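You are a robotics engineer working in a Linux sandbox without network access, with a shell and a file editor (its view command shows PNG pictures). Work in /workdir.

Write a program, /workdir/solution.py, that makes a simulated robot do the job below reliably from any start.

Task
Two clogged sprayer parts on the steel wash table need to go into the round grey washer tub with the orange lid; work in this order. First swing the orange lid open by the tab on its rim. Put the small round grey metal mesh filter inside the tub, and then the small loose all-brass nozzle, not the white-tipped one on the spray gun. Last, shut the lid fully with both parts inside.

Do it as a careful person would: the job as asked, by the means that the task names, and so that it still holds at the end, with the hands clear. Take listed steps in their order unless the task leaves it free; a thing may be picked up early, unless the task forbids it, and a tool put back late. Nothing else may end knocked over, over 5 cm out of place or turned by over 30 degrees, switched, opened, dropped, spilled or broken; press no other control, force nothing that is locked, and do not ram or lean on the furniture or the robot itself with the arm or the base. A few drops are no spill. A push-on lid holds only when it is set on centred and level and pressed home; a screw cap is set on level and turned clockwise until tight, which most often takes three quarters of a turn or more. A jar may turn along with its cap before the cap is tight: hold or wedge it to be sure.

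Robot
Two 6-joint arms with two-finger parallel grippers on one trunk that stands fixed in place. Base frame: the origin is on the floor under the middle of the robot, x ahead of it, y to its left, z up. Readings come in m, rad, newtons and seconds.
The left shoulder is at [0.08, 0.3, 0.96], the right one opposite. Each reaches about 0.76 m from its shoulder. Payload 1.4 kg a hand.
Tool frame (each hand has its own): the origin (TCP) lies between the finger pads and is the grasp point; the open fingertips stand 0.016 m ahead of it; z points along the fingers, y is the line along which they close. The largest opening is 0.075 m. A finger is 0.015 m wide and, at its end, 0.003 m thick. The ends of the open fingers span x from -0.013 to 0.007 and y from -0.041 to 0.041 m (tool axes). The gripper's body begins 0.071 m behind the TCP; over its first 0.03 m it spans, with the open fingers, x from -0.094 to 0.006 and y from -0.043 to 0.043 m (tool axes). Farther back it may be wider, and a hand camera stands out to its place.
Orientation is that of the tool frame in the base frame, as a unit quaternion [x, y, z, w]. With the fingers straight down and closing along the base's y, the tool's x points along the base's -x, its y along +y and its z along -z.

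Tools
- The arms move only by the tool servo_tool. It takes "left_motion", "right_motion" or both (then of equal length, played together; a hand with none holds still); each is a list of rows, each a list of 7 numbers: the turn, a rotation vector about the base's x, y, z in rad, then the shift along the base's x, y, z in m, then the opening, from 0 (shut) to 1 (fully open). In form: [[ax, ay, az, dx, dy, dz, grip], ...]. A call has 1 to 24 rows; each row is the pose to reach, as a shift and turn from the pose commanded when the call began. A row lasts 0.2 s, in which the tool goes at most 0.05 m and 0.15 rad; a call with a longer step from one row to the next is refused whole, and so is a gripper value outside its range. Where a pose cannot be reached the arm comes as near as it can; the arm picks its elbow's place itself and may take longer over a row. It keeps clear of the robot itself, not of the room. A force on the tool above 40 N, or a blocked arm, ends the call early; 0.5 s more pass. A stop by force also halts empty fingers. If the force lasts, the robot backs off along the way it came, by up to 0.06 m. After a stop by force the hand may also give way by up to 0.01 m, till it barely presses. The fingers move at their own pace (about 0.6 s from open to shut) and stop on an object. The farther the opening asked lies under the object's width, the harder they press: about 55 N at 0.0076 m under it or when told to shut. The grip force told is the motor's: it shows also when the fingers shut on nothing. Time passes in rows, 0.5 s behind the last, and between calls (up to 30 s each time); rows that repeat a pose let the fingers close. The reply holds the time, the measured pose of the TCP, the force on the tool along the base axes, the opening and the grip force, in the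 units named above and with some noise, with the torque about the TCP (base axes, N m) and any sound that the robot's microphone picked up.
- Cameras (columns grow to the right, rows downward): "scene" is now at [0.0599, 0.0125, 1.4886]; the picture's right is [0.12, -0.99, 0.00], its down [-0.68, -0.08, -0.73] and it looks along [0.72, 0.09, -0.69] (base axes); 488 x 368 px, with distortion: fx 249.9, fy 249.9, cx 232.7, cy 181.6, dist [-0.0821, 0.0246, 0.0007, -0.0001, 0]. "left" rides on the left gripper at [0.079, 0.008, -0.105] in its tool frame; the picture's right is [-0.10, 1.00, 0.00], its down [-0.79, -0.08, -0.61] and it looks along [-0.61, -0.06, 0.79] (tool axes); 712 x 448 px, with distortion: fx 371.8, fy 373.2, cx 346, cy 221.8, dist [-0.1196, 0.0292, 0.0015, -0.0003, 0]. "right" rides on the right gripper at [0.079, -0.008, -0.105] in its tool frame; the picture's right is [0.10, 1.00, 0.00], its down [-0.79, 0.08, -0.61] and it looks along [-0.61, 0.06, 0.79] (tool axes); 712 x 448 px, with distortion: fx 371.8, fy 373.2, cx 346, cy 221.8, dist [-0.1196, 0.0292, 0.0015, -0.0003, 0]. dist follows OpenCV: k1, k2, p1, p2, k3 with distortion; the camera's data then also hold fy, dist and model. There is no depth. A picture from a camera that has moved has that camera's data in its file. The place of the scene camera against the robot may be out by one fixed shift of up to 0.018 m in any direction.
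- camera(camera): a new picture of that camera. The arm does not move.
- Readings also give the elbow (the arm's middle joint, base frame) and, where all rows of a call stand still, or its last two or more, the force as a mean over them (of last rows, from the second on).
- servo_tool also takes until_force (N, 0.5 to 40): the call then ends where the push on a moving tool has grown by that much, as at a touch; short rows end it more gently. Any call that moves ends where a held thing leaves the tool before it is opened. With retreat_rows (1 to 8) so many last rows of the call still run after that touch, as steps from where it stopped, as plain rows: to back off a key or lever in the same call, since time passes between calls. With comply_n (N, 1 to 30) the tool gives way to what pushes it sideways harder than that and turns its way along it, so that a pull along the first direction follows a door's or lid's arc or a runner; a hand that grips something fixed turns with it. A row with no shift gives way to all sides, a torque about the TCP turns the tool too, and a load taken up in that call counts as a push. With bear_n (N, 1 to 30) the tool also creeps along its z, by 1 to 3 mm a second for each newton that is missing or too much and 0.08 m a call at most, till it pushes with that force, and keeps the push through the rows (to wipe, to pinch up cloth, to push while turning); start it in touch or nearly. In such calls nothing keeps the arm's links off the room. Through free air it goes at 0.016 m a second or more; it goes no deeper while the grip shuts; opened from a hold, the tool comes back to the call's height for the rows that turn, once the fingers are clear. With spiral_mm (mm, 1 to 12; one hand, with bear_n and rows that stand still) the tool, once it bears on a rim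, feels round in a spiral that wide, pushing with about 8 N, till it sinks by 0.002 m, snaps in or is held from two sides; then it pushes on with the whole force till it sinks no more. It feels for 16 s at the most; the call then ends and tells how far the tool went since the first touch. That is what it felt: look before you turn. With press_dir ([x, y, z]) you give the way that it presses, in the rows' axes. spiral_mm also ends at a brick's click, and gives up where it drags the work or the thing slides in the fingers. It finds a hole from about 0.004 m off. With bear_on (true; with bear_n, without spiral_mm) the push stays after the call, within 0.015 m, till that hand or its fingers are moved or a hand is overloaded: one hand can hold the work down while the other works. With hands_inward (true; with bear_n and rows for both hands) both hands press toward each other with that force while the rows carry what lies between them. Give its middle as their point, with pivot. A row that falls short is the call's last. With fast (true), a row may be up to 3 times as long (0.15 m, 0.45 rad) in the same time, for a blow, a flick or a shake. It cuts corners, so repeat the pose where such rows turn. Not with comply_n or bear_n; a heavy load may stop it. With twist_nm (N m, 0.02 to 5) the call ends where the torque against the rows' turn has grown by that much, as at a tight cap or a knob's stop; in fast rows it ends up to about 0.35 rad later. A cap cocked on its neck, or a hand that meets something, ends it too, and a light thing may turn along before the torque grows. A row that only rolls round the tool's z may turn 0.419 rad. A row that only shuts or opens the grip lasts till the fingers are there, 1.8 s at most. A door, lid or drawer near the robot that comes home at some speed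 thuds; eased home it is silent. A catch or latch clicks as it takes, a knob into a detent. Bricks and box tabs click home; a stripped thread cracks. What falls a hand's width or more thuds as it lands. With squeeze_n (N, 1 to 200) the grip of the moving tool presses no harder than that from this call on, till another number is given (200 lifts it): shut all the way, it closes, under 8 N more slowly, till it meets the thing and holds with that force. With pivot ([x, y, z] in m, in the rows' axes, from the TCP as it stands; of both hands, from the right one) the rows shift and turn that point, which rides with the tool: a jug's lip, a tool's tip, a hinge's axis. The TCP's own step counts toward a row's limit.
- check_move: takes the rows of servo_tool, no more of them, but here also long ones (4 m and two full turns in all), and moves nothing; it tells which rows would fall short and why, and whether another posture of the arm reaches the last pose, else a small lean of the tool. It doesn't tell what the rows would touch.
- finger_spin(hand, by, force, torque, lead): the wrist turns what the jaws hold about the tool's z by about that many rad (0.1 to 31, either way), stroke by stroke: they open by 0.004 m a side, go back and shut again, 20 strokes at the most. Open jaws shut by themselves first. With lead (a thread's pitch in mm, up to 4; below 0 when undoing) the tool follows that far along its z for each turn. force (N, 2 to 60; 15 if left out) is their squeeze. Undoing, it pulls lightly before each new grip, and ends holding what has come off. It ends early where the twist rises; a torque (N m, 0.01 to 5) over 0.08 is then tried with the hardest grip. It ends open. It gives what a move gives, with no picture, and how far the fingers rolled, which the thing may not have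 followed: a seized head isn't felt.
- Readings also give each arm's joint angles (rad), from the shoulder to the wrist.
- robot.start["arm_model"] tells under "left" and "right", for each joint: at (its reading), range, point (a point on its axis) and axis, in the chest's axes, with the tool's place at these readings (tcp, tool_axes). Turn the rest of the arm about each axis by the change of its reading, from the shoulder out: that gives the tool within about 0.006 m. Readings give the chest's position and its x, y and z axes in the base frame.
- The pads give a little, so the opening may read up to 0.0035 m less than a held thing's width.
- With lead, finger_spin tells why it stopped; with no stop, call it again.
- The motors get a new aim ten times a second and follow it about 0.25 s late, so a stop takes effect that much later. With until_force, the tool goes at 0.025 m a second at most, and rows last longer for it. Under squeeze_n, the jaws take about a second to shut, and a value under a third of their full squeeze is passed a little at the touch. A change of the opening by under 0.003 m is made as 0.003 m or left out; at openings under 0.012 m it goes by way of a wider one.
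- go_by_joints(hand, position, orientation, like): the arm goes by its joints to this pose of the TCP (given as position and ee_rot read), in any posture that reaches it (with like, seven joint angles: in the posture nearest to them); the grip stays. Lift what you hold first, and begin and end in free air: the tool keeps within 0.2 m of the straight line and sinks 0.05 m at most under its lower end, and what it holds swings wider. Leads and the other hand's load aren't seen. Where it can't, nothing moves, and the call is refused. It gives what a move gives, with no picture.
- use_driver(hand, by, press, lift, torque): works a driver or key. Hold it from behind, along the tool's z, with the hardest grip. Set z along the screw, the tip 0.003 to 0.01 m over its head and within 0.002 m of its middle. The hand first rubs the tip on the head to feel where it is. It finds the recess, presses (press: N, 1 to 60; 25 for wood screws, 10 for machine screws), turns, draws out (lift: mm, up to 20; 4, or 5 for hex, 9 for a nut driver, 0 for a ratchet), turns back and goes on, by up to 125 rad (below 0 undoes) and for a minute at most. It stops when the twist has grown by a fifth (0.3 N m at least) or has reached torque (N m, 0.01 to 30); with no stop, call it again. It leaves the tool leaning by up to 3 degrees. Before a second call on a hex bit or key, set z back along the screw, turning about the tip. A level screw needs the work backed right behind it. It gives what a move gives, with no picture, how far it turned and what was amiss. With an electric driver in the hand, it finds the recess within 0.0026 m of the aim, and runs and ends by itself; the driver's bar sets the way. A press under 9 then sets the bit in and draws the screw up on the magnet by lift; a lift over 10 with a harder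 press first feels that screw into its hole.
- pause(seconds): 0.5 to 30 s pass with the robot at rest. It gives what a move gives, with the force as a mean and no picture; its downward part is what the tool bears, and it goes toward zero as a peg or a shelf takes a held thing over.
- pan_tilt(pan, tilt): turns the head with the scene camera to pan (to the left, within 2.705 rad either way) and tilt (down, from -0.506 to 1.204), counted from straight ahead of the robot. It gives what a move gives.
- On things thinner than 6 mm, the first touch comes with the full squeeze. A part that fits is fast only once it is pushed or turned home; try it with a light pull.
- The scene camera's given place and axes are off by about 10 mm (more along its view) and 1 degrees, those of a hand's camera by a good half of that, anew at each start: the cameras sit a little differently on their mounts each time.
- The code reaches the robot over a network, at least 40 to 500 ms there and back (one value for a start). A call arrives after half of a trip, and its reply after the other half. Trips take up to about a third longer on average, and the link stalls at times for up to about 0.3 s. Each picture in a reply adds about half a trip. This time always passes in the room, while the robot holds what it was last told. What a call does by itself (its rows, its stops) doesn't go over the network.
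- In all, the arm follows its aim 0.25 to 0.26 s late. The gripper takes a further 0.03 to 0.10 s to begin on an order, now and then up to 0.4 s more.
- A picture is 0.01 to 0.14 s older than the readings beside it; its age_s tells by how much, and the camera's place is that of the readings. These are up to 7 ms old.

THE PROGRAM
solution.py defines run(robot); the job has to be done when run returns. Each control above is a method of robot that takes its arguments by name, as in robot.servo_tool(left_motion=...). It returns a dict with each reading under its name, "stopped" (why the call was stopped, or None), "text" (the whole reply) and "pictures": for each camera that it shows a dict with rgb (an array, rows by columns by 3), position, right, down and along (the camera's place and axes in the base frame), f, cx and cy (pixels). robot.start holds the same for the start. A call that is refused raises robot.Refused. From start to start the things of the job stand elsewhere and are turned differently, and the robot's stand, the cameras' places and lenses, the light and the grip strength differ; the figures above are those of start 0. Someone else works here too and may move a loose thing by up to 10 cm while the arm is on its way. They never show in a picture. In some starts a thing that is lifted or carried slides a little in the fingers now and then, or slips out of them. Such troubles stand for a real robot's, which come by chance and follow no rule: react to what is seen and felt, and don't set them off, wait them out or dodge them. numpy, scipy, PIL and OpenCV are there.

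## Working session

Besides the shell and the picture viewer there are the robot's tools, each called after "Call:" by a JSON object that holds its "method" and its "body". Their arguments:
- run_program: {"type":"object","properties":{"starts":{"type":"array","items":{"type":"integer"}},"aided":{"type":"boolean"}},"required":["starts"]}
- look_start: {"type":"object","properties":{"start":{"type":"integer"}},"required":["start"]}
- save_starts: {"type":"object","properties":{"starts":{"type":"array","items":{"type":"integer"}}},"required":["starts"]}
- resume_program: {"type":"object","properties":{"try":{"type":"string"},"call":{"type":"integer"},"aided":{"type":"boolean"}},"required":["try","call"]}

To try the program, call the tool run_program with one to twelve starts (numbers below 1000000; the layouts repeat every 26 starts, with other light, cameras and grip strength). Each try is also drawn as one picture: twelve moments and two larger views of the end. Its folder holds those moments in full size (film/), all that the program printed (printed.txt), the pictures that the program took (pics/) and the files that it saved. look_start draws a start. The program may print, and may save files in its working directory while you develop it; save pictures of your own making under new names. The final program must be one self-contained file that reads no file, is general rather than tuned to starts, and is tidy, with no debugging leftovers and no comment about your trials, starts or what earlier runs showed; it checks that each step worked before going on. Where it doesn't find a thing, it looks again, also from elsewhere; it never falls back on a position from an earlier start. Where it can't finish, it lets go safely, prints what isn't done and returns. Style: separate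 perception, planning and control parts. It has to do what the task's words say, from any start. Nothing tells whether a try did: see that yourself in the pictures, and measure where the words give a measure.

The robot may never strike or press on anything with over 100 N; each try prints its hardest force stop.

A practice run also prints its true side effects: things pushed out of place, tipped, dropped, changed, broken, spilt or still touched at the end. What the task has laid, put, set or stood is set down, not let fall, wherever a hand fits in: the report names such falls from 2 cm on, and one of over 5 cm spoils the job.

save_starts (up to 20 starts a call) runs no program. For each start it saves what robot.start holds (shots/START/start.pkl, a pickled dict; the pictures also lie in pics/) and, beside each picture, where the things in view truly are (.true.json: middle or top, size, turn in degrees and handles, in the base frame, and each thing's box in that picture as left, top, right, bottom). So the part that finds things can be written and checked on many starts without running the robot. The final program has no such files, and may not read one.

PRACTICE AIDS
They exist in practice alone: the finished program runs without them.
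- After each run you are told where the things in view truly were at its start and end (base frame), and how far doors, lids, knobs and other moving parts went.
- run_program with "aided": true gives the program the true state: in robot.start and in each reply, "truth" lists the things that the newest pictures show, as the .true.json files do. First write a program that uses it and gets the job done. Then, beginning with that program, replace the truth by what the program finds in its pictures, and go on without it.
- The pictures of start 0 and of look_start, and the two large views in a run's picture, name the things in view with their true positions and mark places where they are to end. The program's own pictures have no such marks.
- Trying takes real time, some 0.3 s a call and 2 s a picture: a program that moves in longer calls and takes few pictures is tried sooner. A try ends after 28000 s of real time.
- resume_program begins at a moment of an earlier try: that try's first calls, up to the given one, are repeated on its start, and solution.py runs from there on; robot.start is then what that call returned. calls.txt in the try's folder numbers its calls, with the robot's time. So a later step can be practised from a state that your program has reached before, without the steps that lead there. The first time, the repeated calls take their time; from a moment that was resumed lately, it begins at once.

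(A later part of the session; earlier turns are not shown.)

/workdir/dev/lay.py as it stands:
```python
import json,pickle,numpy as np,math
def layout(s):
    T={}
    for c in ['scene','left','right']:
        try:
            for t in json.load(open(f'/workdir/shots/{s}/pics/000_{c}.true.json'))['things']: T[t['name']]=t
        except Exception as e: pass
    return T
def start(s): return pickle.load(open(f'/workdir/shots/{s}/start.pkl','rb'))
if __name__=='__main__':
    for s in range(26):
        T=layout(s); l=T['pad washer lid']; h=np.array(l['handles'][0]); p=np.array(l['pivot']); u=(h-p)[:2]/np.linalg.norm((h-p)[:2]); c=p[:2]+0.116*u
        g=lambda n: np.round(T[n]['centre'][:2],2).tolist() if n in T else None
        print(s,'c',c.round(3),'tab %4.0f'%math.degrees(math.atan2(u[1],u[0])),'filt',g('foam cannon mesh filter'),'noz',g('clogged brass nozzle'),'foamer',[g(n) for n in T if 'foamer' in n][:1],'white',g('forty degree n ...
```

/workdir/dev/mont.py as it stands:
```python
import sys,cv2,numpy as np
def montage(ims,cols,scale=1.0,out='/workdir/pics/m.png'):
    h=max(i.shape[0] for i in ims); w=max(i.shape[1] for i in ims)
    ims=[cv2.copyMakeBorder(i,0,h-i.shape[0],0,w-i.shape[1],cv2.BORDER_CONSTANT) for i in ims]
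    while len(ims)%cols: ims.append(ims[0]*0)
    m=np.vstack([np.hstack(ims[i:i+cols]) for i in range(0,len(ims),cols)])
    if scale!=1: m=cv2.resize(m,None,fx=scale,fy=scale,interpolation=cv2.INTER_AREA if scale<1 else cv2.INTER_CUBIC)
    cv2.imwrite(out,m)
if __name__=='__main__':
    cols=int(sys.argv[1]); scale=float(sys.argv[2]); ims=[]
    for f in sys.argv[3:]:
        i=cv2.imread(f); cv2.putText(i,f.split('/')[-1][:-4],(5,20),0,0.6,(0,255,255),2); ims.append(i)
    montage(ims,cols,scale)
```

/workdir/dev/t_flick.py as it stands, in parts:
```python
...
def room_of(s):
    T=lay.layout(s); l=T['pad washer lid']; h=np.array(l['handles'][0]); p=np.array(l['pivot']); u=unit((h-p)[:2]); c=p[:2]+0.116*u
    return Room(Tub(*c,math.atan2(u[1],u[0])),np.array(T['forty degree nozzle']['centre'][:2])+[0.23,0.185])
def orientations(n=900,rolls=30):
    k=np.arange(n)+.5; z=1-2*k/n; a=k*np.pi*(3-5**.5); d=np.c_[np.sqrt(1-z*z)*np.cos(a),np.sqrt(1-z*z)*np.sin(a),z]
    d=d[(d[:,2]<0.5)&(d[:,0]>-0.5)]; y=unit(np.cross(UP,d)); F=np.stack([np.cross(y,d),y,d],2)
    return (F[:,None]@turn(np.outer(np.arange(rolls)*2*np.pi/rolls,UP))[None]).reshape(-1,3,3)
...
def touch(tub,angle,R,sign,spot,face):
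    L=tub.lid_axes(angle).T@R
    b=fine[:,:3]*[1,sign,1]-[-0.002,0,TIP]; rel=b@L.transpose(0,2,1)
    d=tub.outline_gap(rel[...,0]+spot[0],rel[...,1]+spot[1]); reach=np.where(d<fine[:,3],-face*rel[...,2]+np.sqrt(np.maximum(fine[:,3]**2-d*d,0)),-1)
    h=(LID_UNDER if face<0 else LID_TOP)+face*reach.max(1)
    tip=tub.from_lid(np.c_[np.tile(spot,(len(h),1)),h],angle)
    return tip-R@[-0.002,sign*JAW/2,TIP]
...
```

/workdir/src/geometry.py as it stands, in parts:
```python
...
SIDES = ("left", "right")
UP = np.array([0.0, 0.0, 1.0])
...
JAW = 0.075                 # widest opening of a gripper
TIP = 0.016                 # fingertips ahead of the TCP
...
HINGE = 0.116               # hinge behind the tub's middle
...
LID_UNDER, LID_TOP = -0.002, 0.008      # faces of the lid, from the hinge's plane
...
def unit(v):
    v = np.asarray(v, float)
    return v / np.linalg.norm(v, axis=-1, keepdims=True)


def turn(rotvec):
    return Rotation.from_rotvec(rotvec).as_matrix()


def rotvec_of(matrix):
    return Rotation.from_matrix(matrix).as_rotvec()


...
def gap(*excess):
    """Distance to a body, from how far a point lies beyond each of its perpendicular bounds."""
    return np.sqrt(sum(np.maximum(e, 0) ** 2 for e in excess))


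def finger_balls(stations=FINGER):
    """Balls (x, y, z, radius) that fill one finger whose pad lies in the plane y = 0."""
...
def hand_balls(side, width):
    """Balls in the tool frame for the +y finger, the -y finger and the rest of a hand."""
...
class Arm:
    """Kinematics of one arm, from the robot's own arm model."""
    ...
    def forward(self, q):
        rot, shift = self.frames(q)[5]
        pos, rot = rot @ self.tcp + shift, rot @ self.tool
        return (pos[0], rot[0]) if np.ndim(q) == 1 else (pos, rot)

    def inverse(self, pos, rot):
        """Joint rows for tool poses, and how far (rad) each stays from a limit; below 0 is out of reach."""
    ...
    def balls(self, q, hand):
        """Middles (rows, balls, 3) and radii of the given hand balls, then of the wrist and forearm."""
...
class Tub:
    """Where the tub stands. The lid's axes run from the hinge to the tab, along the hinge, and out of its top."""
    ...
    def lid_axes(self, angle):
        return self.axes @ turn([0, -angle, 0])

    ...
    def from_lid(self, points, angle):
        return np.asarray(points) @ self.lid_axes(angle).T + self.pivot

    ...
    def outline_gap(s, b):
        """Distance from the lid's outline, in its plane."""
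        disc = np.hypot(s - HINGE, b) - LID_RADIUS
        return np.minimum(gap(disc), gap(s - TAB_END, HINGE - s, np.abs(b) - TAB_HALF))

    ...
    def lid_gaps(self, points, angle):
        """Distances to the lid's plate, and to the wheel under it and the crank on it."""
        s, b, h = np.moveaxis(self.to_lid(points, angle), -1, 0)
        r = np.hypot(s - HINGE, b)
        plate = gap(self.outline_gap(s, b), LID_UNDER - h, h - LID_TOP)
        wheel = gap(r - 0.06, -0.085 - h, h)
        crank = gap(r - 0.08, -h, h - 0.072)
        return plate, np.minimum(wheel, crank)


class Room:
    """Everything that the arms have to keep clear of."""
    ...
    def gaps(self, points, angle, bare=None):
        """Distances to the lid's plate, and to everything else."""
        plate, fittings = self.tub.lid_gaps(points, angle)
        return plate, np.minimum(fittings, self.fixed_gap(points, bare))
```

```bash
cd /workdir/src; python3 - <<'E'
s=open('geometry.py').read()
s=s.replace("""        crank = gap(r - 0.08, -h, h - 0.072)
""","""        crank = np.minimum(gap(np.abs(s - HINGE) - 0.014, -0.014 - b, b - 0.08, -h, h - 0.034),
                           gap(np.hypot(s - HINGE, b - 0.068) - 0.013, -h, h - 0.072))
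""")
open('geometry.py','w').write(s)
E
cat > ../dev/t_flick2.py <<'E'
from t_flick import *
O=orientations(3000,48)
for s in (1,2,4,8,12,19):
    room=room_of(s); st=lay.start(s); res=[]
    for side in SIDES:
        arm=Arm(st,side); f1,f2,rest=hand_balls(side,JAW)
        for sign in(1,-1):
            hb=np.vstack([f1,f2,rest] if sign>0 else [f2,f1,rest]); n=len(f1)
            R=O[(-sign*O[:,2,1]>0.6)]
            for spot in [(0.241,0),(0.243,.01),(0.243,-.01)]:
                p=touch(room.tub,0,R,sign,spot,-1); q,sl=arm.inverse(p,R); ok=sl>0.05
                if not ok.any(): continue
                cl=np.full(ok.sum(),1.);sl=sl[ok]
                for dz in(0,-0.02):
                    q,s2=arm.inverse(p[ok]+dz*UP,R[ok]); sl=np.minimum(sl,s2)
                    c,r=arm.balls(q,hb); pl,ot=room.gaps(c,0); pl[:,:n][:,f1[:,2]>-0.025]=1
                    cl=np.minimum(cl,(np.minimum(pl,ot)-r).min(1))
                sl=np.minimum(sl,arm.inverse(p[ok]+0.04*UP,R[ok])[1])
                up=np.degrees(np.arccos(-sign*R[ok][:,2,1]))
                for k in np.nonzero(sl>0.05)[0]: res.append((cl[k],up[k],side,sign,spot,sl[k],R[ok][k]))
    print('layout',s)
    for lim in(15,25,35,45):
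        c=[r for r in res if r[1]<lim]
        if c:
            r=max(c,key=lambda r:r[0]); print('   <%d'%lim,'cl %.1f tilt %.0f'%(r[0]*1000,r[1]),*r[2:5],'slack %.2f'%r[5],r[6][:,2].round(2),r[6][:,0].round(2))
E
python3 ../dev/t_flick2.py
```

```text
bash:  2058 Killed                     python3 ../dev/t_flick2.py
```

```bash
cd /workdir/src; free -m; nproc; python3 - <<'E'
s=open('../dev/t_flick2.py').read()
s=s.replace("for spot in","R=R[arm.inverse(room.tub.from_lid([0.241,0,0],0)-R@[0,sign*JAW/2,TIP],R)[1]>0]\n            for spot in").replace("R[ok][k]))","R[np.nonzero(ok)[0][k]].copy()))")
open('../dev/t_flick2.py','w').write(s)
E
python3 ../dev/t_flick2.py
```

```text
               total        used        free      shared  buff/cache   available
Mem:            3984         238        3849          13          41        3745
Swap:              0           0           0
2
layout 1
   <15 cl 10.5 tilt 8 left 1 (0.243, 0.01) slack 0.11 [ 0.13 -0.99  0.02] [-0.98 -0.13 -0.13]
   <25 cl 12.1 tilt 23 left 1 (0.243, 0.01) slack 0.09 [ 0.1  -0.99 -0.04] [-0.92 -0.08 -0.38]
   <35 cl 12.4 tilt 30 left 1 (0.243, 0.01) slack 0.15 [ 0.15 -0.99 -0.07] [-0.86 -0.1  -0.5 ]
   <45 cl 13.3 tilt 39 left 1 (0.243, 0.01) slack 0.20 [ 0.17 -0.97 -0.17] [-0.8  -0.03 -0.6 ]
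layout 2
   <15 cl 5.2 tilt 14 right -1 (0.243, -0.01) slack 0.10 [ 0.29  0.94 -0.2 ] [-0.94  0.32  0.13]
   <25 cl 9.2 tilt 23 right -1 (0.243, -0.01) slack 0.05 [0.09 0.99 0.06] [-0.92  0.11 -0.38]
   <35 cl 11.1 tilt 30 right -1 (0.243, -0.01) slack 0.08 [ 0.07  1.   -0.03] [-0.86  0.05 -0.5 ]
   <45 cl 12.2 tilt 38 right -1 (0.243, -0.01) slack 0.13 [0.04 1.   0.03] [-0.79  0.05 -0.61]
layout 4
   <15 cl -1.9 tilt 10 right -1 (0.243, -0.01) slack 0.28 [ 0.39  0.91 -0.12] [-0.91  0.4   0.13]
   <25 cl -0.9 tilt 15 left 1 (0.243, 0.01) slack 0.09 [ 0.39 -0.92 -0.  ] [-0.89 -0.38  0.26]
   <35 cl -0.9 tilt 15 left 1 (0.243, 0.01) slack 0.09 [ 0.39 -0.92 -0.  ] [-0.89 -0.38  0.26]
   <45 cl -0.9 tilt 15 left 1 (0.243, 0.01) slack 0.09 [ 0.39 -0.92 -0.  ] [-0.89 -0.38  0.26]
layout 8
   <15 cl 4.4 tilt 11 left 1 (0.243, 0.01) slack 0.19 [ 0.25 -0.96 -0.15] [-0.95 -0.27  0.13]
   <25 cl 5.7 tilt 16 left 1 (0.243, 0.01) slack 0.09 [ 0.2  -0.97 -0.11] [-0.94 -0.22  0.26]
   <35 cl 5.7 tilt 16 left 1 (0.243, 0.01) slack 0.09 [ 0.2  -0.97 -0.11] [-0.94 -0.22  0.26]
   <45 cl 5.7 tilt 16 left 1 (0.243, 0.01) slack 0.09 [ 0.2  -0.97 -0.11] [-0.94 -0.22  0.26]
layout 12
   <15 cl -1.2 tilt 10 right -1 (0.243, -0.01) slack 0.18 [ 0.39  0.91 -0.12] [-0.91  0.4   0.13]
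   <25 cl 0.4 tilt 15 left 1 (0.243, 0.01) slack 0.06 [ 0.36 -0.93 -0.06] [-0.89 -0.36  0.26]
   <35 cl 0.4 tilt 15 left 1 (0.243, 0.01) slack 0.06 [ 0.36 -0.93 -0.06] [-0.89 -0.36  0.26]
   <45 cl 0.7 tilt 38 right -1 (0.243, -0.01) slack 0.07 [0.12 0.99 0.  ] [-0.79  0.1  -0.61]
layout 19
   <15 cl -10.7 tilt 8 right -1 (0.243, -0.01) slack 0.08 [ 0.58  0.81 -0.13] [-0.81  0.58 -0.  ]
   <25 cl -9.0 tilt 23 left 1 (0.243, 0.01) slack 0.15 [ 0.42 -0.91  0.05] [-0.83 -0.41 -0.38]
   <35 cl -9.0 tilt 30 left 1 (0.241, 0) slack 0.07 [ 0.34 -0.94  0.03] [-0.81 -0.31 -0.5 ]
   <45 cl -9.0 tilt 30 left 1 (0.241, 0) slack 0.07 [ 0.34 -0.94  0.03] [-0.81 -0.31 -0.5 ]
```

```bash
cd /workdir/src; cat > ../dev/t_place.py <<'E'
from t_flick import *
import sys
O=orientations(900,24); O=O[O[:,2,2]<-0.45]
def place(room,arm,ang,z,width):
    hb=np.vstack(hand_balls(arm.side,width)); best=(-1,)
    for a in np.arange(-0.06,0.061,0.02):
      for b in np.arange(-0.06,0.061,0.02):
        if math.hypot(a,b)>0.07: continue
        p=room.tub.middle+room.tub.axes@[a,b,z]; P=p-O[:,:,2]*0.008
        q,sl=arm.inverse(P,O); ok=np.nonzero(sl>0.06)[0]
        if not len(ok): continue
        c,r=arm.balls(q[ok],hb); pl,ot=room.gaps(c,ang); d=np.minimum(pl,ot)-r; d[:,:2*31][:,np.r_[hb[:62,2]>-0.015]]+=0.02; cl=d.min(1); k=cl.argmax()
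        if cl[k]>best[0]: best=(cl[k],a,b,sl[ok[k]],O[ok[k]].copy())
    return best
if __name__=='__main__':
  print(len(finger_balls()))
  for s in (0,17,9,10,14,23,1,2,4,8,12,19):
    room=room_of(s); st=lay.start(s)
    for side in SIDES:
        out=[]
        for z in(0.83,0.855):
            b=place(room,Arm(st,side),math.radians(88),z,0.045)
            out.append('none' if len(b)<2 else 'cl %5.1f at %.2f %.2f sl %.2f z %s x %s'%(b[0]*1000,*b[1:4],b[4][:,2].round(1),b[4][:,0].round(1)))
        print(s,side[0],' | '.join(out))
E
python3 ../dev/t_place.py
```

```text
35
0 l cl  16.3 at -0.04 -0.04 sl 0.36 z [ 0.6 -0.1 -0.8] x [0.4 0.9 0.2] | cl  23.6 at -0.04 -0.04 sl 0.37 z [ 0.7 -0.1 -0.7] x [ 0.1  1.  -0. ]
0 r cl  14.7 at -0.04 0.04 sl 0.30 z [ 0.6  0.1 -0.8] x [ 0.5 -0.8  0.3] | cl  23.2 at -0.02 -0.06 sl 0.17 z [ 0.6  0.3 -0.7] x [-0.2  1.   0.2]
17 l cl  14.2 at -0.06 -0.02 sl 0.14 z [ 0.6 -0.2 -0.8] x [0.5 0.8 0.2] | cl  20.0 at -0.06 0.02 sl 0.22 z [ 0.6 -0.4 -0.7] x [0.7 0.7 0.2]
17 r cl  12.2 at -0.02 0.06 sl 0.48 z [ 0.6 -0.  -0.8] x [ 0.2 -1.   0.2] | cl  22.3 at -0.04 0.04 sl 0.46 z [ 0.6  0.3 -0.7] x [ 0.4 -0.9  0. ]
9 l cl   5.0 at 0.02 0.06 sl 0.25 z [ 0.7 -0.2 -0.7] x [0.4 0.9 0.2] | cl  11.6 at -0.04 0.00 sl 0.19 z [ 0.7  0.2 -0.7] x [-0.6  0.7 -0.4]
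9 r cl  15.1 at -0.06 -0.02 sl 0.09 z [ 0.3  0.5 -0.8] x [-0.9  0.5 -0. ] | cl  19.7 at -0.06 0.00 sl 0.17 z [ 0.3  0.6 -0.8] x [-0.6  0.7  0.3]
10 l cl  18.9 at -0.06 0.02 sl 0.24 z [ 0.2 -0.5 -0.9] x [-0.7 -0.7  0.2] | cl  20.8 at -0.06 0.02 sl 0.36 z [ 0.2 -0.6 -0.7] x [-0.7 -0.6  0.3]
10 r cl   4.9 at 0.06 0.00 sl 0.13 z [ 0.6 -0.  -0.8] x [-0.2  1.  -0.2] | cl  12.3 at -0.04 0.00 sl 0.12 z [ 0.7 -0.2 -0.7] x [-0.6 -0.7 -0.4]
14 l cl  15.3 at -0.04 0.04 sl 0.12 z [ 0.1 -0.6 -0.8] x [-0.8 -0.6  0.3] | cl  22.3 at -0.04 0.04 sl 0.21 z [ 0.2 -0.6 -0.8] x [-1.  -0.3  0. ]
14 r cl   8.6 at 0.02 0.04 sl 0.08 z [ 0.4  0.  -0.9] x [-0.9  0.2 -0.4] | cl  14.1 at -0.06 0.00 sl 0.31 z [ 0.7 -0.2 -0.7] x [-0.4 -0.9 -0.2]
23 l cl   7.7 at -0.04 -0.02 sl 0.12 z [ 0.6  0.1 -0.8] x [-0.5  0.8 -0.3] | cl  14.0 at -0.06 0.00 sl 0.17 z [ 0.7  0.2 -0.7] x [-0.4  0.9 -0.2]
23 r cl  20.2 at -0.04 -0.04 sl 0.08 z [ 0.   0.5 -0.9] x [-0.7  0.7  0.3] | cl  20.9 at -0.06 0.00 sl 0.26 z [ 0.5  0.5 -0.7] x [-0.3  0.9  0.3]
1 l cl  11.7 at -0.02 0.02 sl 0.17 z [-0.1 -0.5 -0.9] x [-0.8  0.6 -0.2] | cl  17.5 at -0.06 0.00 sl 0.07 z [-0.3 -0.6 -0.7] x [-0.9  0.4  0. ]
1 r cl  -5.8 at 0.02 -0.02 sl 0.07 z [-0.2  0.7 -0.7] x [ 0.8 -0.3 -0.5] | cl   3.2 at -0.04 0.00 sl 0.29 z [-0.1  0.8 -0.5] x [-0.6 -0.5 -0.6]
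2 l cl   3.9 at -0.02 0.02 sl 0.33 z [-0.1 -0.6 -0.8] x [-0.6  0.7 -0.4] | cl  11.3 at -0.04 0.00 sl 0.36 z [-0.1 -0.7 -0.7] x [-0.8  0.5 -0.4]
2 r cl   9.7 at -0.06 0.00 sl 0.16 z [-0.2  0.6 -0.8] x [-1.  -0.3 -0. ] | cl  13.7 at -0.04 0.00 sl 0.20 z [-0.1  0.7 -0.7] x [-0.9 -0.3 -0.2]
4 l cl   5.0 at -0.04 0.00 sl 0.22 z [ 0.1 -0.6 -0.8] x [-1.   0.1 -0.2] | cl  10.6 at -0.04 -0.02 sl 0.25 z [ 0.  -0.8 -0.7] x [-1.   0.1 -0.2]
4 r cl   3.9 at 0.02 -0.02 sl 0.26 z [-0.1  0.7 -0.7] x [ 0.3 -0.7 -0.6] | cl   7.3 at -0.04 0.00 sl 0.38 z [-0.1  0.8 -0.6] x [-0.8 -0.4 -0.4]
8 l cl   2.9 at 0.02 0.04 sl 0.35 z [ 0.  -0.5 -0.9] x [ 0.3  0.8 -0.5] | cl   7.6 at -0.02 0.02 sl 0.49 z [ 0.  -0.5 -0.9] x [-0.7  0.6 -0.4]
8 r cl   4.3 at -0.04 0.00 sl 0.17 z [ 0.1  0.6 -0.8] x [-1.  -0.1 -0.2] | cl  10.2 at -0.04 0.00 sl 0.17 z [ 0.   0.7 -0.7] x [-0.9 -0.3 -0.4]
12 l cl   4.7 at -0.04 0.00 sl 0.30 z [ 0.1 -0.6 -0.8] x [-1.   0.1 -0.2] | cl  10.6 at -0.04 -0.02 sl 0.32 z [ 0.  -0.8 -0.7] x [-1.   0.1 -0.2]
12 r cl   3.9 at 0.02 -0.02 sl 0.11 z [-0.1  0.7 -0.7] x [ 0.3 -0.7 -0.6] | cl   9.2 at -0.04 0.00 sl 0.34 z [ 0.   0.7 -0.7] x [-0.9 -0.3 -0.4]
19 l cl  -1.0 at 0.04 0.02 sl 0.26 z [ 0.1 -0.7 -0.7] x [ 0.6  0.6 -0.5] | cl   5.6 at -0.04 0.00 sl 0.21 z [ 0.  -0.8 -0.7] x [-0.9  0.3 -0.4]
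19 r cl   1.6 at 0.02 -0.02 sl 0.09 z [ 0.2  0.7 -0.7] x [ 0.1 -0.7 -0.7] | cl   6.9 at 0.06 0.00 sl 0.12 z [ 0.2  0.8 -0.6] x [ 0.9 -0.4 -0.2]
```

```bash
cd /workdir/src; cat > ../dev/t_flick3.py <<'E'
from t_flick import *
import sys
O=orientations(2000,36)
def touch2(tub,R,sign,spot,w):
    L=tub.lid_axes(0).T@R
    b=fine[:,:3]*[1,sign,1]-[-0.002,0,TIP]; rad=fine[:,3]
    if w==0: b=np.vstack([b,b*[1,-1,1]]); rad=np.r_[rad,rad]
    rel=b@L.transpose(0,2,1); H=[]
    for ds,db in[(0,0),(.004,0),(-.004,0),(0,.004),(0,-.004)]:
        d=tub.outline_gap(rel[...,0]+spot[0]+ds,rel[...,1]+spot[1]+db); H.append(np.where(d<rad,rel[...,2]+np.sqrt(np.maximum(rad**2-d*d,0)),-1).max(1))
    slope=np.hypot(H[1]-H[2],H[3]-H[4])/0.008
    tip=tub.from_lid(np.c_[np.tile(spot,(len(R),1)),LID_UNDER-H[0]],0)
    return tip-R@[-0.002,sign*w/2,TIP],np.degrees(np.arctan(slope))
def search(room,st):
    res=[]
    for side in SIDES:
        arm=Arm(st,side)
        for sign,w in((1,JAW),(-1,JAW),(1,0)):
            f1,f2,rest=hand_balls(side,w); hb=np.vstack([f1,f2,rest] if sign>0 else [f2,f1,rest]); n=len(f1)
            R=O[arm.inverse(room.tub.from_lid([0.241,0,0],0)-O@[0,sign*w/2,TIP],O)[1]>0]
            for spot in [(0.243,0),(0.243,.01),(0.243,-.01)]:
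                p,up=touch2(room.tub,R,sign,spot,w); q,sl=arm.inverse(p,R); ok=np.nonzero((sl>0.05)&(up<45))[0]
                if not len(ok): continue
                cl=np.full(len(ok),1.);sl=sl[ok]
                for dz in(0,-0.02):
                    q,s2=arm.inverse(p[ok]+dz*UP,R[ok]); sl=np.minimum(sl,s2)
                    c,r=arm.balls(q,hb); pl,ot=room.gaps(c,0); pl[:,:n][:,f1[:,2]>-0.025]=1
                    if w==0: pl[:,n:2*n][:,f1[:,2]>-0.025]=1
                    cl=np.minimum(cl,(np.minimum(pl,ot)-r).min(1))
                sl=np.minimum(sl,arm.inverse(p[ok]+0.04*UP,R[ok])[1])
                for k in np.nonzero(sl>0.05)[0]: res.append((cl[k],up[ok[k]],side,sign,w,spot,sl[k],R[ok[k]].copy()))
    return res
def show(res,lims=(15,30,45)):
    for lim in lims:
        c=[r for r in res if r[1]<lim]
        if c:
            r=max(c,key=lambda r:r[0]); print('   <%d'%lim,'cl %.1f slope %.0f'%(r[0]*1000,r[1]),*r[2:6],'slack %.2f'%r[6],r[7][:,2].round(2),r[7][:,0].round(2))
for s in (4,12,19):
    room=room_of(s); st=lay.start(s); print('layout',s); show(search(room,st))
room=room_of(19); c=room.tub.middle
for d,a in [((0,0),15),((0,0),25),((-0.025,0),0),((-0.025,0),15),((-0.04,0),0),((-0.02,0.02),22),((0,0),45)]:
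    room.tub=Tub(c[0]+d[0],c[1]+d[1],math.radians(a)); print(d,a); show(search(room,st),(30,))
E
python3 ../dev/t_flick3.py
```

```text
layout 4
   <15 cl -1.9 slope 15 right -1 0.075 (0.243, -0.01) slack 0.30 [ 0.39  0.92 -0.08] [-0.9   0.4   0.17]
   <30 cl -1.9 slope 15 right -1 0.075 (0.243, -0.01) slack 0.30 [ 0.39  0.92 -0.08] [-0.9   0.4   0.17]
   <45 cl -1.9 slope 15 right -1 0.075 (0.243, -0.01) slack 0.30 [ 0.39  0.92 -0.08] [-0.9   0.4   0.17]
layout 12
   <15 cl -0.5 slope 14 left 1 0.075 (0.243, 0.01) slack 0.08 [ 0.16 -0.99  0.  ] [-0.76 -0.12 -0.64]
   <30 cl -0.5 slope 14 left 1 0.075 (0.243, 0.01) slack 0.08 [ 0.16 -0.99  0.  ] [-0.76 -0.12 -0.64]
   <45 cl -0.5 slope 14 left 1 0.075 (0.243, 0.01) slack 0.08 [ 0.16 -0.99  0.  ] [-0.76 -0.12 -0.64]
layout 19
   <15 cl -8.7 slope 6 left 1 0 (0.243, 0.01) slack 0.08 [ 0.49 -0.87 -0.01] [-0.86 -0.48 -0.17]
   <30 cl -8.7 slope 6 left 1 0 (0.243, 0.01) slack 0.08 [ 0.49 -0.87 -0.01] [-0.86 -0.48 -0.17]
   <45 cl -8.7 slope 6 left 1 0 (0.243, 0.01) slack 0.08 [ 0.49 -0.87 -0.01] [-0.86 -0.48 -0.17]
(0, 0) 15
   <30 cl 11.0 slope 20 left 1 0.075 (0.243, 0.01) slack 0.14 [ 0.29 -0.96 -0.02] [-0.74 -0.21 -0.64]
(0, 0) 25
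   <30 cl 13.4 slope 24 left 1 0.075 (0.243, 0.01) slack 0.25 [ 0.33 -0.94 -0.08] [-0.74 -0.21 -0.64]
(-0.025, 0) 0
   <30 cl -4.0 slope 3 left 1 0.075 (0.243, 0.01) slack 0.14 [ 0.41 -0.91 -0.04] [-0.85 -0.4   0.34]
(-0.025, 0) 15
   <30 cl 13.4 slope 20 left 1 0.075 (0.243, 0.01) slack 0.17 [ 0.16 -0.99  0.  ] [-0.76 -0.12 -0.64]
(-0.04, 0) 0
   <30 cl 3.2 slope 12 left 1 0.075 (0.243, 0.01) slack 0.10 [ 0.11 -0.99  0.06] [-0.76 -0.12 -0.64]
(-0.02, 0.02) 22
   <30 cl 13.3 slope 20 left 1 0.075 (0.243, 0.01) slack 0.27 [ 0.29 -0.96 -0.02] [-0.74 -0.21 -0.64]
(0, 0) 45
   <30 cl 15.0 slope 22 left 1 0.075 (0.243, 0.01) slack 0.22 [ 0.25 -0.96 -0.11] [-0.85 -0.17 -0.5 ]
```

```bash
cd /workdir/src; cat > planning.py <<'E'


# ---------------------------------------------------------------------------
# Planning: poses and paths in joint space that keep clear of the room
# ---------------------------------------------------------------------------

def orientation_grid(directions=600, rolls=24):
    """Evenly spread tool orientations that point neither up nor back."""
    k = np.arange(directions) + 0.5
    height, bearing = 1 - 2 * k / directions, k * np.pi * (3 - math.sqrt(5))
    z = np.c_[np.sqrt(1 - height ** 2) * np.cos(bearing), np.sqrt(1 - height ** 2) * np.sin(bearing), height]
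    z = z[(z[:, 2] < 0.6) & (z[:, 0] > -0.5)]
    y = unit(np.cross(UP, z))
    frames = np.stack([np.cross(y, z), y, z], 2)
    return (frames[:, None] @ turn(np.outer(np.arange(rolls) * 2 * np.pi / rolls, UP))).reshape(-1, 3, 3)


ORIENTATIONS = orientation_grid()


def shortfall(value, wanted):
    """A cost that is 0 from the wanted value up, and 1 at a value of 0."""
    return np.maximum(1 - value / wanted, 0) ** 2


def densify(path, step=0.04):
    rows = [path[0]]
    for a, b in zip(path, path[1:]):
        rows += list(np.linspace(a, b, int(np.abs(b - a).max() / step) + 2)[1:])
    return np.array(rows)


class Reach:
    """One arm in the room, with the lid at a given angle and the fingers at a given opening."""

    def __init__(self, arm, room, angle, width, load=0.0, bare=None):
        self.arm, self.room, self.angle, self.width, self.bare = arm, room, angle, width, bare
        plus, minus, rest = hand_balls(arm.side, width)
        self.hand = np.vstack([plus, minus, rest, [(-0.002, 0, 0.008, load)] if load else np.empty((0, 4))])
        ends = np.nonzero(plus[:, 2] > -0.025)[0]
        self.ends = {1: ends, -1: ends + len(plus), 0: np.r_[ends, ends + len(plus)]}
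        self.load = [len(self.hand) - 1] if load else []

    def gaps(self, q):
        """For each joint row and each ball, the room left to the lid's plate and to everything else."""
        middles, radii = self.arm.balls(q, self.hand)
        plate, others = self.room.gaps(middles, self.angle, self.bare)
        return plate - radii, others - radii

    def clearance(self, q):
        return np.minimum(*self.gaps(q)).min(1)

    def escape(self, q, prefer, wanted=0.03, legs=3):
        """A way of straight legs out of a tight pose, as joint rows from that pose on."""
        path = [q]
        spread = np.vstack([[0, 0, 0], 0.45 * ORIENTATIONS[::24 * 7, :, 2], -0.45 * ORIENTATIONS[::24 * 7, :, 2]])
        steps = np.array([0.008, 0.02, 0.035, 0.05])
        for _ in range(legs):
            pos, rot = self.arm.forward(path[-1])
            ways = unit(np.vstack([unit(prefer) + spread, unit(prefer) + 2.5 * spread[1:]]))
            rows, slack = self.arm.inverse((pos + ways[:, None] * steps[:, None]).reshape(-1, 3), rot[None])
            room = np.minimum(*self.gaps(rows))
            cost = shortfall(room, wanted).max(1) + 0.1 * shortfall(room, 2 * wanted).mean(1) + 5.0 * (slack < 0.02)
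            best = np.argmin(cost.reshape(len(ways), -1) @ [1, 1, 1, 1.5] - 0.5 * ways @ unit(prefer))
            path += list(rows.reshape(len(ways), -1, 6)[best])
            if self.clearance(path[-1])[0] >= wanted:
                break
        return path

    def route(self, start, goal, margin=0.03):
        """A free path between two postures, or None."""
        ends = np.array([start, goal])
        at_ends = self.clearance(ends) - 0.003

        def free(a, b):
            rows = densify([a, b])
            apart = np.abs(rows[:, None] - ends).max(2)
            needed = np.minimum((at_ends + 0.04 * apart).min(1), margin)
            return bool(np.all(self.clearance(rows) >= needed) and np.all(self.workable(rows) | (apart.min(1) < 0.3)))

        if free(start, goal):
            return [start, goal]
        rng = np.random.default_rng(0)
        low, high = self.arm.limits.T
        paths = []
        trees = [[(start, None)], [(goal, None)]]
        for attempt in range(400):
            between = start + (goal - start) * rng.random()
            via = np.clip(between + rng.normal(0, 0.25 + attempt / 600, 6), low + 0.15, high - 0.15)
            if self.clearance(via)[0] < margin or not self.workable(via[None])[0]:
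                continue
            links = [min(tree, key=lambda node: np.linalg.norm(node[0] - via)) for tree in trees]
            joined = [free(link[0], via) for link in links]
            if all(joined):
                paths.append(self._shorten(self._branch(links[0])[::-1] + [via] + self._branch(links[1]), free))
                if len(paths) == 3:
                    break
            elif any(joined):
                trees[joined.index(True)].append((via, links[joined.index(True)]))
        return min(paths, key=lambda p: np.linalg.norm(np.diff(p, axis=0), axis=1).sum(), default=None)

    def workable(self, q):
        """Whether the servo, which is given poses, can be led through these postures."""
        back, slack = self.arm.inverse(*self.arm.forward(q))
        return (slack > 0.02) & (np.abs(back - q).max(1) < 0.05)

    @staticmethod
    def _branch(node):
        return [node[0]] + (Reach._branch(node[1]) if node[1] else [])

    @staticmethod
    def _shorten(path, free):
        short, k = [path[0]], 0
        while k < len(path) - 1:
            k = next((j for j in range(len(path) - 1, k + 1, -1) if free(path[k], path[j])), k + 1)
            short.append(path[k])
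        return short


def viewpoints(reach, lens, ray, target, distance):
    """Free postures in which the hand camera, at lens in the tool frame, has the target along ray."""
    sights = ORIENTATIONS @ unit(ray)
    rots = ORIENTATIONS[sights[:, 2] < -0.35]
    sights = rots @ unit(ray)
    q, slack = reach.arm.inverse(target - distance * sights - rots @ lens, rots)
    q, sights = q[slack > 0.12], sights[slack > 0.12]
    if len(q):
        free = reach.clearance(q) > 0.035
        q, sights = q[free], sights[free]
    return q, sights
E
cat > control.py <<'E'


# ---------------------------------------------------------------------------
# Control: leading the arms along planned postures
# ---------------------------------------------------------------------------

class Rig:
    """Sends joint paths to the servo and keeps track of where each hand was told to be."""

    def __init__(self, robot, arms):
        self.robot, self.arms = robot, arms
        self.reading = robot.start
        self.aims = {side: self.pose(side) for side in SIDES}
        self.grips = {side: 1.0 for side in SIDES}

    def pose(self, side):
        return (np.array(self.reading[side + "_position"], float),
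                Rotation.from_quat(self.reading[side + "_ee_rot"]).as_matrix())

    def joints(self, side):
        return np.array(self.reading[side + "_joint angles"], float)[Arm.JOINTS]

    def width(self, side):
        return float(self.reading[side + "_width"])

    def heard(self, sound):
        return any(line.startswith("heard") and sound in line for line in self.reading["text"].split("\n"))

    def send(self, side, poses, **options):
        """Plays tool poses as rows; tells whether they ran to their end."""
        for first in range(0, len(poses), 24):
            batch = poses[first:first + 24]
            pos, rot = self.aims[side]
            rows = [[*rotvec_of(r @ rot.T).tolist(), *(p - pos).tolist(), self.grips[side]] for p, r in batch]
            self.reading = self.robot.servo_tool(**{side + "_motion": rows}, **options)
            if self.reading["stopped"]:
                self.aims = {s: self.pose(s) for s in SIDES}
                return False
            self.aims[side] = batch[-1]
        return True

    def follow(self, side, path, step=0.04, **options):
        """Goes through postures, given as the motors read them, in rows of at most step metres."""
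        arm = self.arms[side]
        fine = densify([arm.inverse(*self.aims[side])[0], *path], 0.004)
        pos, rot = arm.forward(fine)
        pos[0], rot[0] = self.aims[side]
        turns = np.linalg.norm(rotvec_of(rot[1:] @ rot[:-1].transpose(0, 2, 1)), axis=1)
        shifts = np.linalg.norm(np.diff(pos, axis=0), axis=1)
        gone = np.r_[0, np.cumsum(np.maximum(shifts, turns * 0.32))]
        marks = np.searchsorted(gone, np.linspace(0, gone[-1], int(gone[-1] / step) + 2)[1:]).clip(1, len(fine) - 1)
        marks[-1] = len(fine) - 1
        return self.send(side, [(pos[k], rot[k]) for k in marks], **options)

    def set_grip(self, side, width, **options):
        self.grips[side] = float(np.clip(width / JAW, 0, 1))
        return self.send(side, [self.aims[side]], **options)

    def picture(self, camera):
        return self.robot.camera(camera=camera)["pictures"][camera]
E
cat > ../dev/exp6.py <<'E'

import pickle
def truth(r, name):
    t = r.get("truth"); t = t["things"] if isinstance(t, dict) else t
    return next((x for x in t or [] if x["name"] == name), None)

def run(robot):
    arms = {s: Arm(robot.start, s) for s in SIDES}
    g = Rig(robot, arms); log = []
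    l = truth(robot.start, "pad washer lid"); P = np.array(l["pivot"]); u = unit((np.array(l["handles"][0]) - P)[:2])
    tub = Tub(*(P[:2] + HINGE * u), math.atan2(u[1], u[0]))
    known = {}
    def pic(cam, tag):
        r = robot.camera(camera=cam); t = r["truth"]; t = t["things"] if isinstance(t, dict) else t
        known.update({x["name"]: x for x in t})
        log.append(dict(tag=tag, cam=cam, pic=r["pictures"][cam], truth=t, q={s: g.joints(s) for s in SIDES}, w={s: g.width(s) for s in SIDES}, pose={s: g.pose(s) for s in SIDES}, aim=dict(g.aims)))
    try:
        for s in SIDES:
            p, R = g.aims[s]; sg = 1 if s == "left" else -1
            q1 = arms[s].inverse(p + 0.06 * UP, R)[0]
            q2 = arms[s].inverse(np.array([0.42, sg * 0.40, 1.10]), turn(UP * sg * 0.27) @ turn([0, -0.9, 0]) @ np.diag([-1., 1, -1]))[0]
            g.follow(s, [q1, q2]); known[s] = q2
        robot.pan_tilt(pan=0.0, tilt=0.85); pic("scene", "survey")
        w = known.get("forty degree nozzle") or truth(robot.start, "forty degree nozzle")
        room = Room(tub, np.array(w["centre"][:2]) + [0.23, 0.185])
        for s in SIDES:
            pc = robot.start["pictures"][s]; p0 = np.array(robot.start[s + "_position"]); R0 = Rotation.from_quat(robot.start[s + "_ee_rot"]).as_matrix()
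            lens = R0.T @ (pc["position"] - p0); ray = R0.T @ (np.array(pc["along"]) - 0.31 * np.array(pc["down"]))
            reach = Reach(arms[s], room, 0.0, JAW)
            cand = np.vstack([viewpoints(reach, lens, ray, tub.middle + 0.917 * UP, d)[0] for d in (0.27, 0.34)])
            pick = [cand[np.argmin(np.linalg.norm(cand - known[s], axis=1))]]
            for _ in range(9):
                pick.append(cand[np.argmax(np.linalg.norm(cand[:, None] - np.array(pick), axis=2).min(1))])
            todo = [(q, "lid") for q in pick]
            part = known.get("clogged brass nozzle" if s == "left" else "foam cannon mesh filter")
            if part:
                for d in (0.36, 0.24):
                    q, sight = viewpoints(reach, lens, ray, np.array(part["centre"]), d)
                    todo.append((q[np.argmin(sight[:, 2] * 6 + np.linalg.norm(q - known[s], axis=1))], "part"))
            now = known[s]
            while todo:
                k = int(np.argmin([np.linalg.norm(q - now) for q, _ in todo])); q, tag = todo.pop(k)
                way = reach.route(now, q)
                if way is None: print("no route"); continue
                if not g.follow(s, way[1:]): print("stopped", g.reading["stopped"])
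                g.send(s, [g.aims[s]]); now = q
                pic(s, tag)
            g.follow(s, reach.route(now, known[s])[1:])
    finally:
        pickle.dump(log, open("log.pkl", "wb"))
E
cd /workdir; cat src/geometry.py src/planning.py src/control.py dev/exp6.py > solution.py; python3 -c "import solution"
```

```text
(no output)
```

Call:
{"method": "run_program", "body": {"starts": [19,3,7,25], "aided": true}}

```text
start 19: the program ran to its end; ended at 98 s after 73 calls; force stops 0; side effects: none; picture: runs/011_start19/film.png
truly, at the start (base frame, m): pad washer lid middle [0.586, 0.038, 0.917], turned to -0.0 degrees (shut 0.0, open 95.0); pad washer middle [0.579, 0.038, 0.855], turned 89.0 degrees; wash sponge middle [0.5, -0.38, 0.817]; air blow gun middle [0.6, 0.402, 0.812], turned 61.0 degrees; air blow gun trigger middle [0.562, 0.395, 0.812], turned to -0.0 degrees (shut 0.0, open 18.0); forty degree nozzle middle [0.64, -0.185, 0.816], turned 90.0 degrees; spray gun trigger middle [0.584, -0.518, 0.816], turned to -0.0 degrees (shut 0.0, open 18.0); pad washer crank middle [0.582, 0.075, 0.945], turned to -0.0 degrees (shut 0.0, open 360.0); spray gun middle [0.577, -0.395, 0.816], turned 86.0 degrees
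truly, at the end (base frame, m): pad washer lid middle [0.586, 0.038, 0.917], turned to -0.0 degrees (shut 0.0, open 95.0); pad washer middle [0.579, 0.038, 0.855], turned 89.0 degrees; clogged brass nozzle middle [0.513, 0.202, 0.817], turned 29.0 degrees; wash sponge middle [0.5, -0.38, 0.817]; air blow gun middle [0.6, 0.402, 0.812], turned 61.0 degrees; air blow gun trigger middle [0.562, 0.395, 0.812], turned to -0.0 degrees (shut 0.0, open 18.0); spray gun trigger middle [0.584, -0.518, 0.816], turned to -0.0 degrees (shut 0.0, open 18.0); spray gun middle [0.577, -0.395, 0.816], turned 86.0 degrees; pad washer crank middle [0.582, 0.075, 0.945], turned to -0.0 degrees (shut 0.0, open 360.0); forty degree nozzle middle [0.64, -0.185, 0.816], turned 90.0 degrees
truly, parts that move: pad washer lid turns from 0 (shut) to 95 (open) degrees: -0 at the start, -0 to -0 on the way, -0 at the end; air blow gun trigger turns from 0 (shut) to 18 (open) degrees: -0 at the start, -0 to -0 on the way, -0 at the end; spray gun trigger turns from 0 (shut) to 18 (open) degrees: -0 at the start, -0 to -0 on the way, -0 at the end; pad washer crank turns from 0 (shut) to 360 (open) degrees: -0 at the start, -0 to -0 on the way, -0 at the end; foamer vent button slides from 0 (shut) to 3 (open) mm: -0 at the start, -0 to -0 on the way, -0 at the end; foamer pump slides from 0 (shut) to 55 (open) mm: -0 at the start, -0 to -0 on the way, -0 at the end; foamer thumb trigger slides from 0 (shut) to 3 (open) mm: -0 at the start, -0 to -0 on the way, -0 at the end; blower trigger slides from 0 (shut) to 3 (open) mm: -0 at the start, -0 to -0 on the way, -0 at the end

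start 3: the program ran to its end; ended at 100 s after 80 calls; force stops 0; side effects: none; picture: runs/011_start3/film.png
truly, at the start (base frame, m): pad washer lid middle [0.56, -0.012, 0.917], turned to -0.0 degrees (shut 0.0, open 95.0); foam cannon mesh filter middle [0.437, -0.261, 0.808], turned -35.0 degrees; pad washer middle [0.561, -0.019, 0.855], turned -170.0 degrees; clogged brass nozzle middle [0.463, 0.166, 0.817], turned -62.0 degrees; air blow gun middle [0.6, 0.352, 0.812], turned 61.0 degrees; wash sponge middle [0.5, -0.43, 0.817]; air blow gun trigger middle [0.562, 0.345, 0.812], turned to -0.0 degrees (shut 0.0, open 18.0); forty degree nozzle middle [0.64, -0.235, 0.816], turned 90.0 degrees; pad washer crank middle [0.525, -0.023, 0.945], turned to -0.0 degrees (shut 0.0, open 360.0); spray gun trigger middle [0.584, -0.568, 0.816], turned to -0.0 degrees (shut 0.0, open 18.0); spray gun middle [0.577, -0.445, 0.816], turned 86.0 degrees
truly, at the end (base frame, m): pad washer lid middle [0.56, -0.012, 0.917], turned to -0.0 degrees (shut 0.0, open 95.0); foam cannon mesh filter middle [0.437, -0.261, 0.808], turned -35.0 degrees; pad washer middle [0.561, -0.019, 0.855], turned -170.0 degrees; clogged brass nozzle middle [0.463, 0.166, 0.817], turned -62.0 degrees; wash sponge middle [0.5, -0.43, 0.817]; air blow gun middle [0.6, 0.352, 0.812], turned 61.0 degrees; air blow gun trigger middle [0.562, 0.345, 0.812], turned to -0.0 degrees (shut 0.0, open 18.0); spray gun trigger middle [0.584, -0.568, 0.816], turned to -0.0 degrees (shut 0.0, open 18.0); spray gun middle [0.577, -0.445, 0.816], turned 86.0 degrees; forty degree nozzle middle [0.64, -0.235, 0.816], turned 90.0 degrees; pad washer crank middle [0.525,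 -0.023, 0.945], turned to -0.0 degrees (shut 0.0, open 360.0)
truly, parts that move: pad washer lid turns from 0 (shut) to 95 (open) degrees: -0 at the start, -0 to -0 on the way, -0 at the end; air blow gun trigger turns from 0 (shut) to 18 (open) degrees: -0 at the start, -0 to -0 on the way, -0 at the end; pad washer crank turns from 0 (shut) to 360 (open) degrees: -0 at the start, -0 to -0 on the way, -0 at the end; spray gun trigger turns from 0 (shut) to 18 (open) degrees: -0 at the start, -0 to -0 on the way, -0 at the end; foamer vent button slides from 0 (shut) to 3 (open) mm: -0 at the start, -0 to -0 on the way, -0 at the end; foamer pump slides from 0 (shut) to 55 (open) mm: -0 at the start, -0 to -0 on the way, -0 at the end; foamer thumb trigger slides from 0 (shut) to 3 (open) mm: -0 at the start, -0 to -0 on the way, -0 at the end; blower trigger slides from 0 (shut) to 3 (open) mm: -0 at the start, -0 to -0 on the way, -0 at the end

start 7: the program ran to its end; ended at 97 s after 79 calls; force stops 0; side effects: none; picture: runs/011_start7/film.png
truly, at the start (base frame, m): pad washer lid middle [0.534, 0.025, 0.917], turned to -0.0 degrees (shut 0.0, open 95.0); foam cannon mesh filter middle [0.428, -0.214, 0.808], turned -115.0 degrees; pad washer middle [0.534, 0.032, 0.855], turned -2.0 degrees; clogged brass nozzle middle [0.391, 0.234, 0.817], turned -168.0 degrees; air blow gun middle [0.55, 0.352, 0.812], turned 61.0 degrees; air blow gun trigger middle [0.512, 0.345, 0.812], turned to -0.0 degrees (shut 0.0, open 18.0); wash sponge middle [0.45, -0.43, 0.817]; forty degree nozzle middle [0.59, -0.235, 0.816], turned 90.0 degrees; spray gun trigger middle [0.534, -0.568, 0.816], turned to -0.0 degrees (shut 0.0, open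 18.0); spray gun middle [0.527, -0.445, 0.816], turned 86.0 degrees; pad washer crank middle [0.571, 0.029, 0.945], turned to -0.0 degrees (shut 0.0, open 360.0); microfiber towel middle [0.825, 0.29, 0.803], its own corners [[0.911, 0.203, 0.801], [0.912, 0.21, 0.803], [0.907, 0.209, 0.804], [0.903, 0.207, 0.806]], 27% lying open
truly, at the end (base frame, m): pad washer lid middle [0.534, 0.025, 0.917], turned to -0.0 degrees (shut 0.0, open 95.0); foam cannon mesh filter middle [0.428, -0.214, 0.808], turned -115.0 degrees; pad washer middle [0.534, 0.032, 0.855], turned -2.0 degrees; clogged brass nozzle middle [0.391, 0.234, 0.817], turned -168.0 degrees; wash sponge middle [0.45, -0.43, 0.817]; air blow gun middle [0.55, 0.352, 0.812], turned 61.0 degrees; air blow gun trigger middle [0.512, 0.345, 0.812], turned to -0.0 degrees (shut 0.0, open 18.0); spray gun trigger middle [0.534, -0.568, 0.816], turned to -0.0 degrees (shut 0.0, open 18.0); spray gun middle [0.527, -0.445, 0.816], turned 86.0 degrees; forty degree nozzle middle [0.59, -0.235, 0.816], turned 90.0 degrees; pad washer crank middle [0.571, 0.029, 0.945], turned to -0.0 degrees (shut 0.0, open 360.0)
truly, parts that move: pad washer lid turns from 0 (shut) to 95 (open) degrees: -0 at the start, -0 to -0 on the way, -0 at the end; air blow gun trigger turns from 0 (shut) to 18 (open) degrees: -0 at the start, -0 to -0 on the way, -0 at the end; spray gun trigger turns from 0 (shut) to 18 (open) degrees: -0 at the start, -0 to -0 on the way, -0 at the end; pad washer crank turns from 0 (shut) to 360 (open) degrees: -0 at the start, -0 to -0 on the way, -0 at the end; foamer vent button slides from 0 (shut) to 3 (open) mm: -0 at the start, -0 to -0 on the way, -0 at the end; foamer pump slides from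 0 (shut) to 55 (open) mm: -0 at the start, -0 to -0 on the way, -0 at the end; foamer thumb trigger slides from 0 (shut) to 3 (open) mm: -0 at the start, -0 to -0 on the way, -0 at the end

start 25: the program ran to its end; ended at 120 s after 79 calls; force stops 0; side effects: none; picture: runs/011_start25/film.png
truly, at the start (base frame, m): pad washer lid middle [0.535, -0.026, 0.917], turned to -0.0 degrees (shut 0.0, open 95.0); pad washer middle [0.542, -0.026, 0.855], turned -94.0 degrees; clogged brass nozzle middle [0.367, 0.152, 0.817], turned 139.0 degrees; air blow gun middle [0.5, 0.302, 0.812], turned 61.0 degrees; air blow gun trigger middle [0.462, 0.295, 0.812], turned to -0.0 degrees (shut 0.0, open 18.0); forty degree nozzle middle [0.54, -0.285, 0.816], turned 90.0 degrees; wash sponge middle [0.4, -0.48, 0.817]; pad washer crank middle [0.537, -0.063, 0.945], turned to -0.0 degrees (shut 0.0, open 360.0); spray gun middle [0.477, -0.495, 0.816], turned 86.0 degrees; microfiber towel middle [0.775, 0.24, 0.803], its own corners [[0.861, 0.153, 0.801], [0.862, 0.16, 0.803], [0.857, 0.159, 0.804], [0.853, 0.157, 0.806]], 27% lying open; pump foamer middle [0.762, -0.1, 0.907], turned -90.0 degrees; foamer head middle [0.77, -0.104, 0.992], turned -90.0 degrees; foamer thumb trigger middle [0.77, -0.14, 1.053], slid to -0.0 (shut 0.0, open 0.003)
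truly, at the end (base frame, m): pad washer lid middle [0.535, -0.026, 0.917], turned to -0.0 degrees (shut 0.0, open 95.0); foam cannon mesh filter middle [0.498, -0.189, 0.808], turned -117.0 degrees; pad washer middle [0.542, -0.026, 0.855], turned -94.0 degrees; clogged brass nozzle middle [0.367, 0.152, 0.817], turned 139.0 degrees; wash sponge middle [0.4, -0.48, 0.817]; air blow gun trigger middle [0.462, 0.295, 0.812], turned to -0.0 degrees (shut 0.0, open 18.0); air blow gun middle [0.5, 0.302, 0.812], turned 61.0 degrees; forty degree nozzle middle [0.54, -0.285, 0.816], turned 90.0 degrees; spray gun trigger middle [0.484, -0.618, 0.816], turned to -0.0 degrees (shut 0.0, open 18.0); spray gun middle [0.477, -0.495, 0.816], turned 86.0 degrees; pad washer crank middle [0.537, -0.063, 0.945], turned to -0.0 degrees (shut 0.0, open 360.0); blower trigger middle [0.8, -0.545, 0.971], slid to -0.0 (shut 0.0, open 0.003); foamer thumb trigger middle [0.77, -0.14, 1.053], slid to -0.0 (shut 0.0, open 0.003); fifteen degree nozzle middle [0.855, -0.48, 1.075], turned 90.0 degrees
truly, parts that move: pad washer lid turns from 0 (shut) to 95 (open) degrees: -0 at the start, -0 to -0 on the way, -0 at the end; air blow gun trigger turns from 0 (shut) to 18 (open) degrees: -0 at the start, -0 to -0 on the way, -0 at the end; pad washer crank turns from 0 (shut) to 360 (open) degrees: -0 at the start, -0 to -0 on the way, -0 at the end; foamer thumb trigger slides from 0 (shut) to 3 (open) mm: -0 at the start, -0 to -0 on the way, -0 at the end; spray gun trigger turns from 0 (shut) to 18 (open) degrees: -0 at the start, -0 to -0 on the way, -0 at the end; foamer pump slides from 0 (shut) to 55 (open) mm: -0 at the start, -0 to -0 on the way, -0 at the end; foamer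 vent button slides from 0 (shut) to 3 (open) mm: -0 at the start, -0 to -0 on the way, -0 at the end; blower trigger slides from 0 (shut) to 3 (open) mm: -0 at the start, -0 to -0 on the way, -0 at the end
```

```bash
cd /workdir/dev; cat > v1.py <<'E'
import pickle,sys,cv2,numpy as np
from mont import montage
ims=[]
for r in ('011_start19','011_start3','011_start7','011_start25'):
    L=pickle.load(open(f'../runs/{r}/log.pkl','rb'))
    ims.append(cv2.resize(L[0]['pic']['rgb'][:,:,::-1],None,fx=448/368,fy=448/368))
    ims+=[e['pic']['rgb'][:,:,::-1] for e in L if e['tag']=='lid'][1::9][:2]+[e['pic']['rgb'][:,:,::-1] for e in L if e['tag']=='part'][-1:]
montage(ims,4,0.6)
E
python3 v1.py
```

```text
(no output)
```

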